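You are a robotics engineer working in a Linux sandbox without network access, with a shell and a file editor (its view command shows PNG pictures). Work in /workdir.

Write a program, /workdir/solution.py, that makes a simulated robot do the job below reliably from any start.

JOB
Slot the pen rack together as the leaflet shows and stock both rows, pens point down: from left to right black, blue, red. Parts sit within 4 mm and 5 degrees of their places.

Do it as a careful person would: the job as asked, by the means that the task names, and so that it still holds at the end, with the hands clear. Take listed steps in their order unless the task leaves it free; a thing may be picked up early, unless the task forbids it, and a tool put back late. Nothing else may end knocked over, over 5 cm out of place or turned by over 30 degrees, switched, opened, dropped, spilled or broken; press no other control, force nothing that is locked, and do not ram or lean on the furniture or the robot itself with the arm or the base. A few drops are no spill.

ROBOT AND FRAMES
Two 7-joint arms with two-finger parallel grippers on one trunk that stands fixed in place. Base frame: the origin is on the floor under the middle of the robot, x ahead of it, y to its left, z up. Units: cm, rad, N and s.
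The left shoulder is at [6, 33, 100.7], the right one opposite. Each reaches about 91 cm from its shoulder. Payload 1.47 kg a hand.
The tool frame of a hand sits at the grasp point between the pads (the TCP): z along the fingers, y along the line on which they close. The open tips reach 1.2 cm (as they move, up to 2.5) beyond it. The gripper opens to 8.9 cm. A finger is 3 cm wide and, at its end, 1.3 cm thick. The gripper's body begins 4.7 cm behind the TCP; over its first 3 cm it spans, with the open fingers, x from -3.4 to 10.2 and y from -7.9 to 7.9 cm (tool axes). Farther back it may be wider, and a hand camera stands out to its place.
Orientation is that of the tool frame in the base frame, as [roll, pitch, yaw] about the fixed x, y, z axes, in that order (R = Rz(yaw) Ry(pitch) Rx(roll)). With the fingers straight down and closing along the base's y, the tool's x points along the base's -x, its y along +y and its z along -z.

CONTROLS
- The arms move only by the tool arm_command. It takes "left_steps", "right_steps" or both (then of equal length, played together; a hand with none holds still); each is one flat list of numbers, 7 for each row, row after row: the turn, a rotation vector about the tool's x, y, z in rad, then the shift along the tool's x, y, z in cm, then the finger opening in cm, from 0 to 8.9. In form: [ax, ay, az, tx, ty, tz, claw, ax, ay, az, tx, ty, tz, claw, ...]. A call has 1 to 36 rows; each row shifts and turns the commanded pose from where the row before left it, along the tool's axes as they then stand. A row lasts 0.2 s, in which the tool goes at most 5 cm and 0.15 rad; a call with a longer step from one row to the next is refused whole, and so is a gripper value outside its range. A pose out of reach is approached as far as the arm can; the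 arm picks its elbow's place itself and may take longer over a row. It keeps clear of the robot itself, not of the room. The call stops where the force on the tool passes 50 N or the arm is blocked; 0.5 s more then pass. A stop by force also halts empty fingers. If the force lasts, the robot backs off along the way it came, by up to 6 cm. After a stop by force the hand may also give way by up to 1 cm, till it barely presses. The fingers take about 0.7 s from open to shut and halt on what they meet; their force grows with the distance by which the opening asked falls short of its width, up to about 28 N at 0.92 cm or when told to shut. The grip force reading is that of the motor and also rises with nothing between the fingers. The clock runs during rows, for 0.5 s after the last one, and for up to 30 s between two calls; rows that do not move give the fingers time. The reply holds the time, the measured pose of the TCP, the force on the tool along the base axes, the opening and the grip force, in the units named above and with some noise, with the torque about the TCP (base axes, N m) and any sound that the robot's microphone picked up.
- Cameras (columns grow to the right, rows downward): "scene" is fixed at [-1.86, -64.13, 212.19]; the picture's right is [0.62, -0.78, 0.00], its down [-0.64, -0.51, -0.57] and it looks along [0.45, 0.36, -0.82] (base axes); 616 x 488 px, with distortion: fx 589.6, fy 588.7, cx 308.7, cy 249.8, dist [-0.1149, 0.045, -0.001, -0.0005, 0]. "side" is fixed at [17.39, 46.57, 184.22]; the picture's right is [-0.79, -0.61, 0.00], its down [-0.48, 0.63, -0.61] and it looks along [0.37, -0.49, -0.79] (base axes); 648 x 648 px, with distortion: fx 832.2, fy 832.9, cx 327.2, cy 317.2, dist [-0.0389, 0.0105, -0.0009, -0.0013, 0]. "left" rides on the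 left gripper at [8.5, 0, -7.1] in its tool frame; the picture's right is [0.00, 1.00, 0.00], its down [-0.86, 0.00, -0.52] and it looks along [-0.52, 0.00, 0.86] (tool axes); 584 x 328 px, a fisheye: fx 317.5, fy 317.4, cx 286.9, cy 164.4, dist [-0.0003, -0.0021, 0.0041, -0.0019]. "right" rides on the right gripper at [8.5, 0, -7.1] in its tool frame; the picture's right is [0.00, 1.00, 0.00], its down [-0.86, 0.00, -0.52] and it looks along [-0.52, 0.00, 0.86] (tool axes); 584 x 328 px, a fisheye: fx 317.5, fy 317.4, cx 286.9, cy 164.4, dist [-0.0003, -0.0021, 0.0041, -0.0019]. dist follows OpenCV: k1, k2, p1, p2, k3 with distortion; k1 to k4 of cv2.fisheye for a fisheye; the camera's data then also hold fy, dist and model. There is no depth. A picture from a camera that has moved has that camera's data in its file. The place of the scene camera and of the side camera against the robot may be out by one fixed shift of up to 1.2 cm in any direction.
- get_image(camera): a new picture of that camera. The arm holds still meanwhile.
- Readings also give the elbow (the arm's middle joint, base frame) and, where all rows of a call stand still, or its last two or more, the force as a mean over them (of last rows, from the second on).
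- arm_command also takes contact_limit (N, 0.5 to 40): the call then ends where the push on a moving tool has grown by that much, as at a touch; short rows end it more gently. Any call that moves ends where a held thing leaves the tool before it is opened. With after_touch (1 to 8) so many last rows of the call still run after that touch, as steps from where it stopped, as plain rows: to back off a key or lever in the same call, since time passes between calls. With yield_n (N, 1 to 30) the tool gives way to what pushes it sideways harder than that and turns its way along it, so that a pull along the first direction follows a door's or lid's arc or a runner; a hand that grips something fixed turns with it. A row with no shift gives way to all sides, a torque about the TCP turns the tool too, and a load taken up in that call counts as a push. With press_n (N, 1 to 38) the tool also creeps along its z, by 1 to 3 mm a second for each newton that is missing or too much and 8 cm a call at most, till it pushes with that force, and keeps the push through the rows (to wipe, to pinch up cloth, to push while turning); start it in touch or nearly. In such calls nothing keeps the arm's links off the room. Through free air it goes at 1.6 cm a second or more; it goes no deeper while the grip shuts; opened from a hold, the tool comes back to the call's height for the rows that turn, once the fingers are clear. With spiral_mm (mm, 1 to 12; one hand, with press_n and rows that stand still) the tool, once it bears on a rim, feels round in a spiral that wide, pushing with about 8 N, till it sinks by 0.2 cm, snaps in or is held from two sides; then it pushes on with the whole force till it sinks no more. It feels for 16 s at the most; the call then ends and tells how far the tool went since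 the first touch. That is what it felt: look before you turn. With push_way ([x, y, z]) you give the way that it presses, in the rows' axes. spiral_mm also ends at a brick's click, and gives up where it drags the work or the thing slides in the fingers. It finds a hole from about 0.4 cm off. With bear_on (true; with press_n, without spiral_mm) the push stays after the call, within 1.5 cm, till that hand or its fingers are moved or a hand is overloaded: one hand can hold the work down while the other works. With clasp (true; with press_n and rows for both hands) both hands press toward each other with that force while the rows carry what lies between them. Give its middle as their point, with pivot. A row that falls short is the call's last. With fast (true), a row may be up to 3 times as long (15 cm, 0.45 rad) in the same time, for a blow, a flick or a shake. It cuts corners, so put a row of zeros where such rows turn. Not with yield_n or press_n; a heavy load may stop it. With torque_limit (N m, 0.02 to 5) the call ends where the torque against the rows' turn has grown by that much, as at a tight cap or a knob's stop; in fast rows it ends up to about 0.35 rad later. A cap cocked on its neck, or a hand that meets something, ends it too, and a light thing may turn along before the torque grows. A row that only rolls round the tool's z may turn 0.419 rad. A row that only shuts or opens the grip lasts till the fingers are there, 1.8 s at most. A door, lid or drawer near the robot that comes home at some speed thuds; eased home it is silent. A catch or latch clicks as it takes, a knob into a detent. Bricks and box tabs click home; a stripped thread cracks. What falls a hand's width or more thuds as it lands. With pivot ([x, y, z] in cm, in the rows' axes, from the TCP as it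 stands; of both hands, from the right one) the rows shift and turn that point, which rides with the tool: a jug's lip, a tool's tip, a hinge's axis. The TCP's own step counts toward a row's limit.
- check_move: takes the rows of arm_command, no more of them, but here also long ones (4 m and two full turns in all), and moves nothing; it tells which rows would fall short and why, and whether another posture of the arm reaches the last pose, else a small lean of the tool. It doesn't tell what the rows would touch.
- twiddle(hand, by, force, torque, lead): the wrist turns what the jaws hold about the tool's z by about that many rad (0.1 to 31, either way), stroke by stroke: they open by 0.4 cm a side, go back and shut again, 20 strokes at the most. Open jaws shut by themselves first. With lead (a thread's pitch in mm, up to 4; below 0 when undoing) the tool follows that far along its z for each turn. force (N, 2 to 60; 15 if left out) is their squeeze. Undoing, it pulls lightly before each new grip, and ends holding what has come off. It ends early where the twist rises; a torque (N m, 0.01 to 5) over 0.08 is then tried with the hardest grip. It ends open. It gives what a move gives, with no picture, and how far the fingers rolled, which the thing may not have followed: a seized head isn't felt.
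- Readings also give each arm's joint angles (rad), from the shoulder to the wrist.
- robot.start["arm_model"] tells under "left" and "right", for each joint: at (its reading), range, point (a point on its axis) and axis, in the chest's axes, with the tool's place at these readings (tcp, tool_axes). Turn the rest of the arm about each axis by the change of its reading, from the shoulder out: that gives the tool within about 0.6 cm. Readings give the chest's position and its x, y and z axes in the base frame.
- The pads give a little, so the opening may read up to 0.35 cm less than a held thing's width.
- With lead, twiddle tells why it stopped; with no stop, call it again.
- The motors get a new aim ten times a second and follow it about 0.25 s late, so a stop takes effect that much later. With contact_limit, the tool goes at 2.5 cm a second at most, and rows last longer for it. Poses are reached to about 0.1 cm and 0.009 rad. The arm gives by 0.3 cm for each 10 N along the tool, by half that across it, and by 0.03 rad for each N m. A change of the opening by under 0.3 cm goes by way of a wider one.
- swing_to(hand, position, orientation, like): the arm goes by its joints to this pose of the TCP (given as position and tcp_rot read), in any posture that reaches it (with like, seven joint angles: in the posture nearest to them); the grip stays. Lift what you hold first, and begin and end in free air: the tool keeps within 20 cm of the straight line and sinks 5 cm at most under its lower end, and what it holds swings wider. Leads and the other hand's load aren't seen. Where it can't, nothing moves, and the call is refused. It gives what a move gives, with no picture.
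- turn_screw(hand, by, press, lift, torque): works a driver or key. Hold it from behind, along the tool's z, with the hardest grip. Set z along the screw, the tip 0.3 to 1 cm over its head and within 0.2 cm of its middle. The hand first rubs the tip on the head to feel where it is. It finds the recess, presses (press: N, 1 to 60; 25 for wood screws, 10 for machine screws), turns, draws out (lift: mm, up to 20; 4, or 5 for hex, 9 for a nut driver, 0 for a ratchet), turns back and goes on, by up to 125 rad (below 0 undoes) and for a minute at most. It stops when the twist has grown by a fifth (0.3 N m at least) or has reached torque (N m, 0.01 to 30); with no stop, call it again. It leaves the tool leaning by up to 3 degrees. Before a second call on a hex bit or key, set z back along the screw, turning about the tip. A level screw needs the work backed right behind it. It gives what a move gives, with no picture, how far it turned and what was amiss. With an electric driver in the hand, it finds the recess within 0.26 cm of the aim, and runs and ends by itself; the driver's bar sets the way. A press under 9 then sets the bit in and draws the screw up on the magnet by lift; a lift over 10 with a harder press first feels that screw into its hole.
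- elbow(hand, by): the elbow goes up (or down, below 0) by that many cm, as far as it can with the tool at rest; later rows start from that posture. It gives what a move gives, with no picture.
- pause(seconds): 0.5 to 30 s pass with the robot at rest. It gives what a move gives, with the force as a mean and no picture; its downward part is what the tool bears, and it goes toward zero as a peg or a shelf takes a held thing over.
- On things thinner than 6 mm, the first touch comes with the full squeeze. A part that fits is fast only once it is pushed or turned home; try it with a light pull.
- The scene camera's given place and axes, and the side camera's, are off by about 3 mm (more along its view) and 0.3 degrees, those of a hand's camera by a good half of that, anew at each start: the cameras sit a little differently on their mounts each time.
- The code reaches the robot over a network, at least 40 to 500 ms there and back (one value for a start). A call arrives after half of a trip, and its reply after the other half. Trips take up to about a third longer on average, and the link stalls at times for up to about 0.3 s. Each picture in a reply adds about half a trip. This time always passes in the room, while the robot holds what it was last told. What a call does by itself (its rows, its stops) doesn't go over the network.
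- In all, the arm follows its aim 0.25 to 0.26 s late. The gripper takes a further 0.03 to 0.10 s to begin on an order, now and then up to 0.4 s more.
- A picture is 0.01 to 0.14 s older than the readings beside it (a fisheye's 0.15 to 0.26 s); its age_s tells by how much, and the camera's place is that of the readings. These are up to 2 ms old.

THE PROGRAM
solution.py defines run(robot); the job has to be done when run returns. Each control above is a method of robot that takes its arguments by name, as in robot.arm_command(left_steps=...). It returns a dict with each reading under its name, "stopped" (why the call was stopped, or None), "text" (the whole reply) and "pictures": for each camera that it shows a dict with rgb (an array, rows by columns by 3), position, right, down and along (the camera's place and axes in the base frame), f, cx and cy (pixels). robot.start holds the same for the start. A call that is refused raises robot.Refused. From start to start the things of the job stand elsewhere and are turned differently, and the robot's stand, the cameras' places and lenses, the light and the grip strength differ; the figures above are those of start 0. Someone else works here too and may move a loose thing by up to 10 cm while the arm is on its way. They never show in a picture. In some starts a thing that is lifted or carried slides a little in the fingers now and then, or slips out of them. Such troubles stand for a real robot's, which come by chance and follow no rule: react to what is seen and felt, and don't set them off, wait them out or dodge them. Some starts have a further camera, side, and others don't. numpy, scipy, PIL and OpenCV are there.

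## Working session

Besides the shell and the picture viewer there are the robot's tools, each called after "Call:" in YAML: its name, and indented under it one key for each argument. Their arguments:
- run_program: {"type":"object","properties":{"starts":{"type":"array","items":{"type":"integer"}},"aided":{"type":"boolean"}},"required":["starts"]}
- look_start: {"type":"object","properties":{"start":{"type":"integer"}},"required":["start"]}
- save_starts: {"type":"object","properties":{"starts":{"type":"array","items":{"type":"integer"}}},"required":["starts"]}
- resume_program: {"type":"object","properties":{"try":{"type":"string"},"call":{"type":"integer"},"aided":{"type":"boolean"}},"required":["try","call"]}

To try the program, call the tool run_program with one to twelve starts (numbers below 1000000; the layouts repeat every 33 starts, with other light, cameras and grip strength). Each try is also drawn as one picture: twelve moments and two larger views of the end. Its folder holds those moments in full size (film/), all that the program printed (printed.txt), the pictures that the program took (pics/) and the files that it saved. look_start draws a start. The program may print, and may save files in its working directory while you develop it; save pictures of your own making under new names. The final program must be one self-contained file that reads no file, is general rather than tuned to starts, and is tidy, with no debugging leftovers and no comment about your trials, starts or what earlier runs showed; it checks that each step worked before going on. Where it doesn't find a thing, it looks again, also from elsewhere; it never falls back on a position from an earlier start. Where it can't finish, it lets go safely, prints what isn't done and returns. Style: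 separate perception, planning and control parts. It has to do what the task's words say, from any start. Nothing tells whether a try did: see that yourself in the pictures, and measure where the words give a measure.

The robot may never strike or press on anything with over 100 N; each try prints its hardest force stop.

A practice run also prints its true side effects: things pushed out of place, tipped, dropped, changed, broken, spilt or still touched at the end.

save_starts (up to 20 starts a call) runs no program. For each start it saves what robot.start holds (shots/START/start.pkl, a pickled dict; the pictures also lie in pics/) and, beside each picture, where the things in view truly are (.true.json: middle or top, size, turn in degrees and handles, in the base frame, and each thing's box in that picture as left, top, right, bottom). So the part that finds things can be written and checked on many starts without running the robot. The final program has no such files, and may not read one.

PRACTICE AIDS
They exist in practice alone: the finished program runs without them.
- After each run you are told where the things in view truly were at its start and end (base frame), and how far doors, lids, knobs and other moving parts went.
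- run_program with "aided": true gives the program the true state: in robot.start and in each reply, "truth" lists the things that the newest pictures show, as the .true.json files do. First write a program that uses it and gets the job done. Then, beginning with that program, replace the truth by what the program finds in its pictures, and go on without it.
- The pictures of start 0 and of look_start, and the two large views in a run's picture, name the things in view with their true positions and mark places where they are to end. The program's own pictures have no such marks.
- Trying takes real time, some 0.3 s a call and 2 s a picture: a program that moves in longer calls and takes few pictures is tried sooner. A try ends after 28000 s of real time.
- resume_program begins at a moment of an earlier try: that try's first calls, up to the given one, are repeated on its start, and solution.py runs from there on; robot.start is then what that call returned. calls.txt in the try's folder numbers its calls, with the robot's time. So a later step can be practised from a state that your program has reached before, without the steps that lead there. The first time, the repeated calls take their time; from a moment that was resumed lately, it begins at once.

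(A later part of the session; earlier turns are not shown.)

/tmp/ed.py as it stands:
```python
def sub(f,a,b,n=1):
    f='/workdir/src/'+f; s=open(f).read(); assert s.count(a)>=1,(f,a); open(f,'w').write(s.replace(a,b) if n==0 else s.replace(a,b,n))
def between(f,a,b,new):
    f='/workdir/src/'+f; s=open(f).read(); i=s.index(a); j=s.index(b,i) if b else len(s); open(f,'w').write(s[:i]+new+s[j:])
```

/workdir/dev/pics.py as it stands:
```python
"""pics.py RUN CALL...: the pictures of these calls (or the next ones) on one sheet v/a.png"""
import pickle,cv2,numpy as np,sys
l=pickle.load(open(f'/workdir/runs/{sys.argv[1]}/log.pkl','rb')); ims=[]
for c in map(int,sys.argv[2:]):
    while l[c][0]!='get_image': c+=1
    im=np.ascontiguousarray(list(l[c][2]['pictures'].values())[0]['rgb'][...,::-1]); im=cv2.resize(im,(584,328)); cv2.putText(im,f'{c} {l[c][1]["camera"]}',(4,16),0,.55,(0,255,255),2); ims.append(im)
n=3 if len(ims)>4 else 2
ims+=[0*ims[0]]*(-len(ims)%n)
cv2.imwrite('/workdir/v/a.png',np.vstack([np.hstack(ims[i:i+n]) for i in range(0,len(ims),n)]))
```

Call:
run_program:
  starts: [0,1,2,3,4,5]
  aided: true

```text
start 0: the program ran to its end; ended at 193 s after 94 calls; force stops 0; side effects: none; picture: runs/024_start0/film.png
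truly, at the start (base frame, cm): side panel middle [63.3, 18.5, 80.8], turned -18.0 degrees; hole plate middle [78.7, -13.7, 75.4], turned -98.0 degrees; side panel middle [67.6, 17.2, 80.8], turned 162.0 degrees; hole plate middle [84.8, -14.5, 75.4], turned -98.0 degrees; header panel middle [72.2, 15.7, 80.8], turned -108.0 degrees; click pen middle [61.3, -31.6, 81.7], turned -59.0 degrees; click pen middle [63.5, -35.1, 81.7], turned 11.0 degrees; click pen middle [65.6, -38.6, 81.7], turned 81.0 degrees; click pen middle [65.2, -29.0, 81.7], turned 151.0 degrees; click pen middle [67.4, -32.7, 81.7], turned -139.0 degrees; click pen middle [69.7, -36.4, 81.7], turned -69.0 degrees; arm sleeve pack middle [38.0, 60.0, 98.1], turned -6.0 degrees; arm sleeve pack middle [22.0, 60.0, 98.1], turned -1.0 degrees; date bag middle [36.0, 60.6, 65.4], turned 3.0 degrees
truly, at the end (base frame, cm): side panel middle [63.6, 14.6, 76.2], turned 11.0 degrees; hole plate middle [78.7, -13.7, 75.4], turned -98.0 degrees; side panel middle [68.2, 17.0, 80.8], turned 162.0 degrees; hole plate middle [84.8, -14.5, 75.4], turned -98.0 degrees; header panel middle [72.2, 15.7, 80.8], turned -108.0 degrees; click pen middle [61.3, -31.6, 81.7], turned -59.0 degrees; click pen middle [63.5, -35.1, 81.7], turned 11.0 degrees; click pen middle [65.6, -38.6, 81.7], turned 81.0 degrees; click pen middle [65.2, -29.0, 81.7], turned 151.0 degrees; click pen middle [67.4, -32.7, 81.7], turned -139.0 degrees; click pen middle [69.7, -36.4, 81.7], turned -69.0 degrees; panel holder middle [67.6, 17.2, 75.0], turned -108.0 degrees; pen rack base middle [66.0, -8.0, 76.7], turned -90.0 degrees; plate rest middle [81.8, -14.1, 74.6], turned -98.0 degrees; pen block middle [65.5, -33.9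, 76.5], turned -59.0 degrees
testing left side panel
no grasp [ 57.75  12.65  76.31  90.84  -0.13 108.74]

start 1: the program ran to its end; ended at 580 s after 275 calls; force stops 0; side effects: click pen black is still touched; picture: runs/024_start1/film.png
truly, at the start (base frame, cm): side panel middle [57.1, 26.6, 80.8], turned 0.0 degrees; hole plate middle [72.9, -3.1, 75.4], turned -94.0 degrees; side panel middle [61.6, 26.6, 80.8], turned -180.0 degrees; hole plate middle [79.1, -3.5, 75.4], turned -94.0 degrees; header panel middle [66.5, 26.6, 80.8], turned -90.0 degrees; click pen middle [57.8, -13.7, 81.7], turned -115.0 degrees; click pen middle [56.2, -17.5, 81.7], turned -45.0 degrees; click pen middle [54.5, -21.1, 81.7], turned 25.0 degrees; click pen middle [62.2, -15.5, 81.7], turned 95.0 degrees; click pen middle [60.3, -19.4, 81.7], turned 165.0 degrees; click pen middle [58.6, -23.3, 81.7], turned -125.0 degrees; panel holder middle [61.6, 26.6, 75.0], turned -90.0 degrees; pen rack base middle [61.0, 2.0, 76.7], turned -90.0 degrees
truly, at the end (base frame, cm): side panel middle [57.1, 26.6, 80.8], turned 0.0 degrees; hole plate middle [72.9, -3.1, 75.4], turned -94.0 degrees; side panel middle [61.6, 26.6, 80.8], turned -180.0 degrees; hole plate middle [79.1, -3.5, 75.4], turned -94.0 degrees; header panel middle [66.5, 26.6, 80.8], turned -90.0 degrees; click pen middle [57.8, -13.7, 81.7], turned -115.0 degrees; click pen middle [56.2, -17.5, 81.7], turned -45.0 degrees; click pen middle [54.4, -21.1, 81.7], turned 25.0 degrees; click pen middle [62.2, -15.5, 81.7], turned 95.0 degrees; click pen middle [60.3, -19.4, 81.7], turned 165.0 degrees; click pen middle [60.5, 1.1, 91.3], turned 69.0 degrees; pen rack base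 middle [61.0, 2.0, 76.7], turned -90.0 degrees; pen block middle [58.3, -18.4, 76.5], turned -115.0 degrees; plate rest middle [76.0, -3.3, 74.6], turned -94.0 degrees; panel holder middle [61.6, 26.6, 75.0], turned -90.0 degrees; leaflet middle [95.8, -6.4, 87.3], turned -86.0 degrees
testing black pen of the back row
solution.py:2315: UserWarning: Gimbal lock detected. Setting third angle to zero since it is not possible to uniquely determine all angles.
  self.grip(transfer)
T: the fingers met something on the way to the pen
T: the pen has left the right hand
recovered 1 passes 2 fails
recovered 1 passes 0 fails

start 2: the program ran to its end; ended at 174 s after 90 calls; force stops 0; side effects: none; picture: runs/024_start2/film.png
truly, at the start (base frame, cm): side panel middle [65.6, 23.8, 80.8], turned -2.0 degrees; hole plate middle [74.5, -0.9, 75.4], turned -96.0 degrees; side panel middle [70.1, 23.6, 80.8], turned 178.0 degrees; hole plate middle [80.6, -1.5, 75.4], turned -96.0 degrees; header panel middle [74.9, 23.4, 80.8], turned -92.0 degrees; click pen middle [58.0, -19.0, 81.7], turned -118.0 degrees; click pen middle [56.2, -22.7, 81.7], turned -48.0 degrees; click pen middle [54.2, -26.3, 81.7], turned 22.0 degrees; click pen middle [62.3, -21.1, 81.7], turned 92.0 degrees; click pen middle [60.2, -24.9, 81.7], turned 162.0 degrees; click pen middle [58.3, -28.7, 81.7], turned -128.0 degrees; panel holder middle [70.1, 23.6, 75.0], turned -92.0 degrees; pen rack base middle [61.0, 2.0, 76.7], turned -90.0 degrees
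truly, at the end (base frame, cm): side panel middle [65.5, 23.8, 80.8], turned -2.0 degrees; hole plate middle [74.5, -0.9, 75.4], turned -96.0 degrees; side panel middle [70.0, 23.6, 80.8], turned 178.0 degrees; hole plate middle [80.6, -1.5, 75.4], turned -96.0 degrees; header panel middle [75.2, 23.6, 80.8], turned -92.0 degrees; click pen middle [58.0, -19.0, 81.7], turned -118.0 degrees; click pen middle [56.2, -22.7, 81.7], turned -48.0 degrees; click pen middle [54.2, -26.3, 81.7], turned 22.0 degrees; click pen middle [62.3, -21.1, 81.7], turned 92.0 degrees; click pen middle [60.2, -24.9, 81.7], turned 162.0 degrees; click pen middle [58.3, -28.7, 81.7], turned -128.0 degrees; panel holder middle [70.0, 23.6, 75.0], turned -92.0 degrees; pen rack base middle [61.0, 2.0, 76.7], turned -90.0 degrees; plate rest middle [77.6, -1.2, 74.6], turned -96.0 degrees; pen block middle [58.2, -23.8, 76.5], turned -118.0 degrees; leaflet middle [95.5, -12.0, 87.3], turned -89.0 degrees
testing header
T: the header has left the left hand
no grasp [74.41 23.64 74.6   0.32  6.76 -2.37]

start 3: the program ran to its end; ended at 543 s after 247 calls; force stops 0; side effects: rack cheek is still touched; picture: runs/024_start3/film.png
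truly, at the start (base frame, cm): side panel middle [59.8, 19.1, 80.8], turned -8.0 degrees; hole plate middle [75.3, -7.1, 75.4], turned -83.0 degrees; side panel middle [64.2, 18.5, 80.8], turned 172.0 degrees; hole plate middle [81.5, -6.3, 75.4], turned -83.0 degrees; header panel middle [69.0, 17.8, 80.8], turned -98.0 degrees; click pen middle [63.4, -22.2, 81.7], turned -70.0 degrees; click pen middle [64.9, -26.0, 81.7], turned 0.0 degrees; click pen middle [66.2, -29.8, 81.7], turned 70.0 degrees; click pen middle [67.8, -20.3, 81.7], turned 140.0 degrees; click pen middle [69.2, -24.4, 81.7], turned -150.0 degrees; click pen middle [70.7, -28.4, 81.7], turned -80.0 degrees; arm sleeve pack middle [33.0, 65.0, 98.1], turned -6.0 degrees; arm sleeve pack middle [17.0, 65.0, 98.1], turned -1.0 degrees; date bag middle [31.0, 65.6, 65.4], turned 3.0 degrees; arm sleeve pack middle [1.0, 65.0, 98.1], turned 4.0 degrees
truly, at the end (base frame, cm): side panel middle [62.1, 4.6, 90.7], turned 127.0 degrees; hole plate middle [75.3, -6.9, 75.4], turned -83.0 degrees; side panel middle [64.9, 18.4, 80.8], turned 172.0 degrees; hole plate middle [81.8, -6.4, 75.4], turned -83.0 degrees; header panel middle [69.0, 17.8, 80.8], turned -98.0 degrees; click pen middle [63.4, -22.2, 81.7], turned -70.0 degrees; click pen middle [64.9, -26.0, 81.7], turned 0.0 degrees; click pen middle [66.2, -29.8, 81.7], turned 70.0 degrees; click pen middle [67.8, -20.3, 81.7], turned 140.0 degrees; click pen middle [69.2, -24.4, 81.7], turned -150.0 degrees; click pen middle [70.7, -28.4, 81.7], turned -80.0 degrees; pen rack base middle [60.9, -3.0, 76.7], turned -90.0 degrees; panel holder middle [64.2, 18.5, 75.0], turned -98.0 degrees; plate rest middle [78.4, -6.7, 74.6], turned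 -83.0 degrees; pen block middle [67.0, -25.2, 76.5], turned -70.0 degrees; leaflet middle [97.2, -20.6, 87.3], turned -94.0 degrees
testing right side panel
recovered 2 passes 0 fails
recovered 1 passes 0 fails

start 4: the program ran to its end; ended at 387 s after 206 calls; force stops 0; side effects: none; picture: runs/024_start4/film.png
truly, at the start (base frame, cm): side panel middle [60.6, 28.5, 80.8], turned 19.0 degrees; hole plate middle [81.5, 1.0, 75.4], turned -71.0 degrees; side panel middle [64.8, 30.0, 80.8], turned -161.0 degrees; hole plate middle [87.4, 3.0, 75.4], turned -71.0 degrees; header panel middle [69.4, 31.5, 80.8], turned -71.0 degrees; click pen middle [63.5, -11.6, 81.7], turned -100.0 degrees; click pen middle [63.0, -15.7, 81.7], turned -30.0 degrees; click pen middle [62.3, -19.7, 81.7], turned 40.0 degrees; click pen middle [68.2, -12.2, 81.7], turned 110.0 degrees; click pen middle [67.5, -16.4, 81.7], turned -180.0 degrees; click pen middle [66.9, -20.7, 81.7], turned -110.0 degrees; panel holder middle [64.8, 30.0, 75.0], turned -71.0 degrees; pen rack base middle [66.0, 7.0, 76.7], turned -90.0 degrees
truly, at the end (base frame, cm): side panel middle [60.6, 28.5, 80.8], turned 19.0 degrees; hole plate middle [81.5, 1.0, 75.4], turned -71.0 degrees; side panel middle [64.8, 30.0, 80.8], turned -161.0 degrees; hole plate middle [87.4, 3.0, 75.4], turned -71.0 degrees; header panel middle [69.4, 31.5, 80.8], turned -71.0 degrees; click pen middle [63.5, -11.6, 81.7], turned -100.0 degrees; click pen middle [63.0, -15.7, 81.7], turned -30.0 degrees; click pen middle [62.6, -22.7, 74.5], turned 74.0 degrees; click pen middle [68.3, -12.2, 81.7], turned 110.0 degrees; click pen middle [67.5, -16.4, 81.7], turned -180.0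 degrees; click pen middle [67.1, -20.7, 81.7], turned -110.0 degrees; pen block middle [65.2, -16.0, 76.5], turned -100.0 degrees; arm sleeve pack middle [38.0, 75.0, 98.1], turned -6.0 degrees; arm sleeve pack middle [22.0, 75.0, 98.1], turned -1.0 degrees; panel holder middle [64.8, 30.0, 75.0], turned -71.0 degrees
testing blue pen of the back row
solution.py:2315: UserWarning: Gimbal lock detected. Setting third angle to zero since it is not possible to uniquely determine all angles.
  self.grip(transfer)
T: the fingers did not close on the pen
T: the fingers did not close on the pen
T: the fingers did not close on the pen
no grasp [ 55.73 -20.85  74.57 180.   -88.71 -14.59]

start 5: the program ran to its end; ended at 323 s after 132 calls; force stops 0; side effects: none; picture: runs/024_start5/film.png
truly, at the start (base frame, cm): side panel middle [61.4, 35.1, 80.8], turned 8.0 degrees; hole plate middle [82.8, 17.7, 75.4], turned -76.0 degrees; side panel middle [65.9, 35.7, 80.8], turned -172.0 degrees; hole plate middle [88.8, 19.3, 75.4], turned -76.0 degrees; header panel middle [70.7, 36.4, 80.8], turned -82.0 degrees; click pen middle [61.1, -1.8, 81.7], turned -98.0 degrees; click pen middle [60.7, -5.9, 81.7], turned -28.0 degrees; click pen middle [60.0, -9.9, 81.7], turned 42.0 degrees; click pen middle [65.8, -2.3, 81.7], turned 112.0 degrees; click pen middle [65.2, -6.6, 81.7], turned -178.0 degrees; click pen middle [64.7, -10.8, 81.7], turned -108.0 degrees; arm sleeve pack middle [22.0, 80.0, 98.1], turned -1.0 degrees; arm sleeve pack middle [38.0, 80.0, 98.1], turned -6.0 degrees; arm sleeve pack middle [6.0, 80.0, 98.1], turned 4.0 degrees; date bag middle [36.0, 80.6, 65.4], turned 3.0 degrees
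truly, at the end (base frame, cm): side panel middle [61.4, 35.1, 80.8], turned 8.0 degrees; hole plate middle [68.0, 13.4, 79.6], turned -90.0 degrees; side panel middle [65.9, 35.7, 80.8], turned -172.0 degrees; hole plate middle [88.8, 19.3, 75.4], turned -76.0 degrees; header panel middle [70.7, 36.4, 80.8], turned -82.0 degrees; click pen middle [61.1, -1.8, 81.7], turned -98.0 degrees; click pen middle [60.7, -5.9, 81.7], turned -28.0 degrees; click pen middle [60.0, -9.9, 81.7], turned 42.0 degrees; click pen middle [65.8, -2.3, 81.7], turned 112.0 degrees; click pen middle [65.2, -6.6, 81.7], turned -178.0 degrees; click pen middle [64.7, -10.8, 81.7], turned -108.0 degrees; pen block middle [62.9, -6.2, 76.5], turned -98.0 degrees; pen rack base middle [66.0, 12.0, 76.7], turned -90.0 degrees; arm sleeve pack middle [38.0, 80.0, 98.1], turned -6.0 degrees; plate rest middle [85.8, 18.5, 74.6], turned -76.0 degrees; arm sleeve pack middle [22.0, 80.0, 98.1], turned -1.0 degrees
testing front hole plate
not found
```

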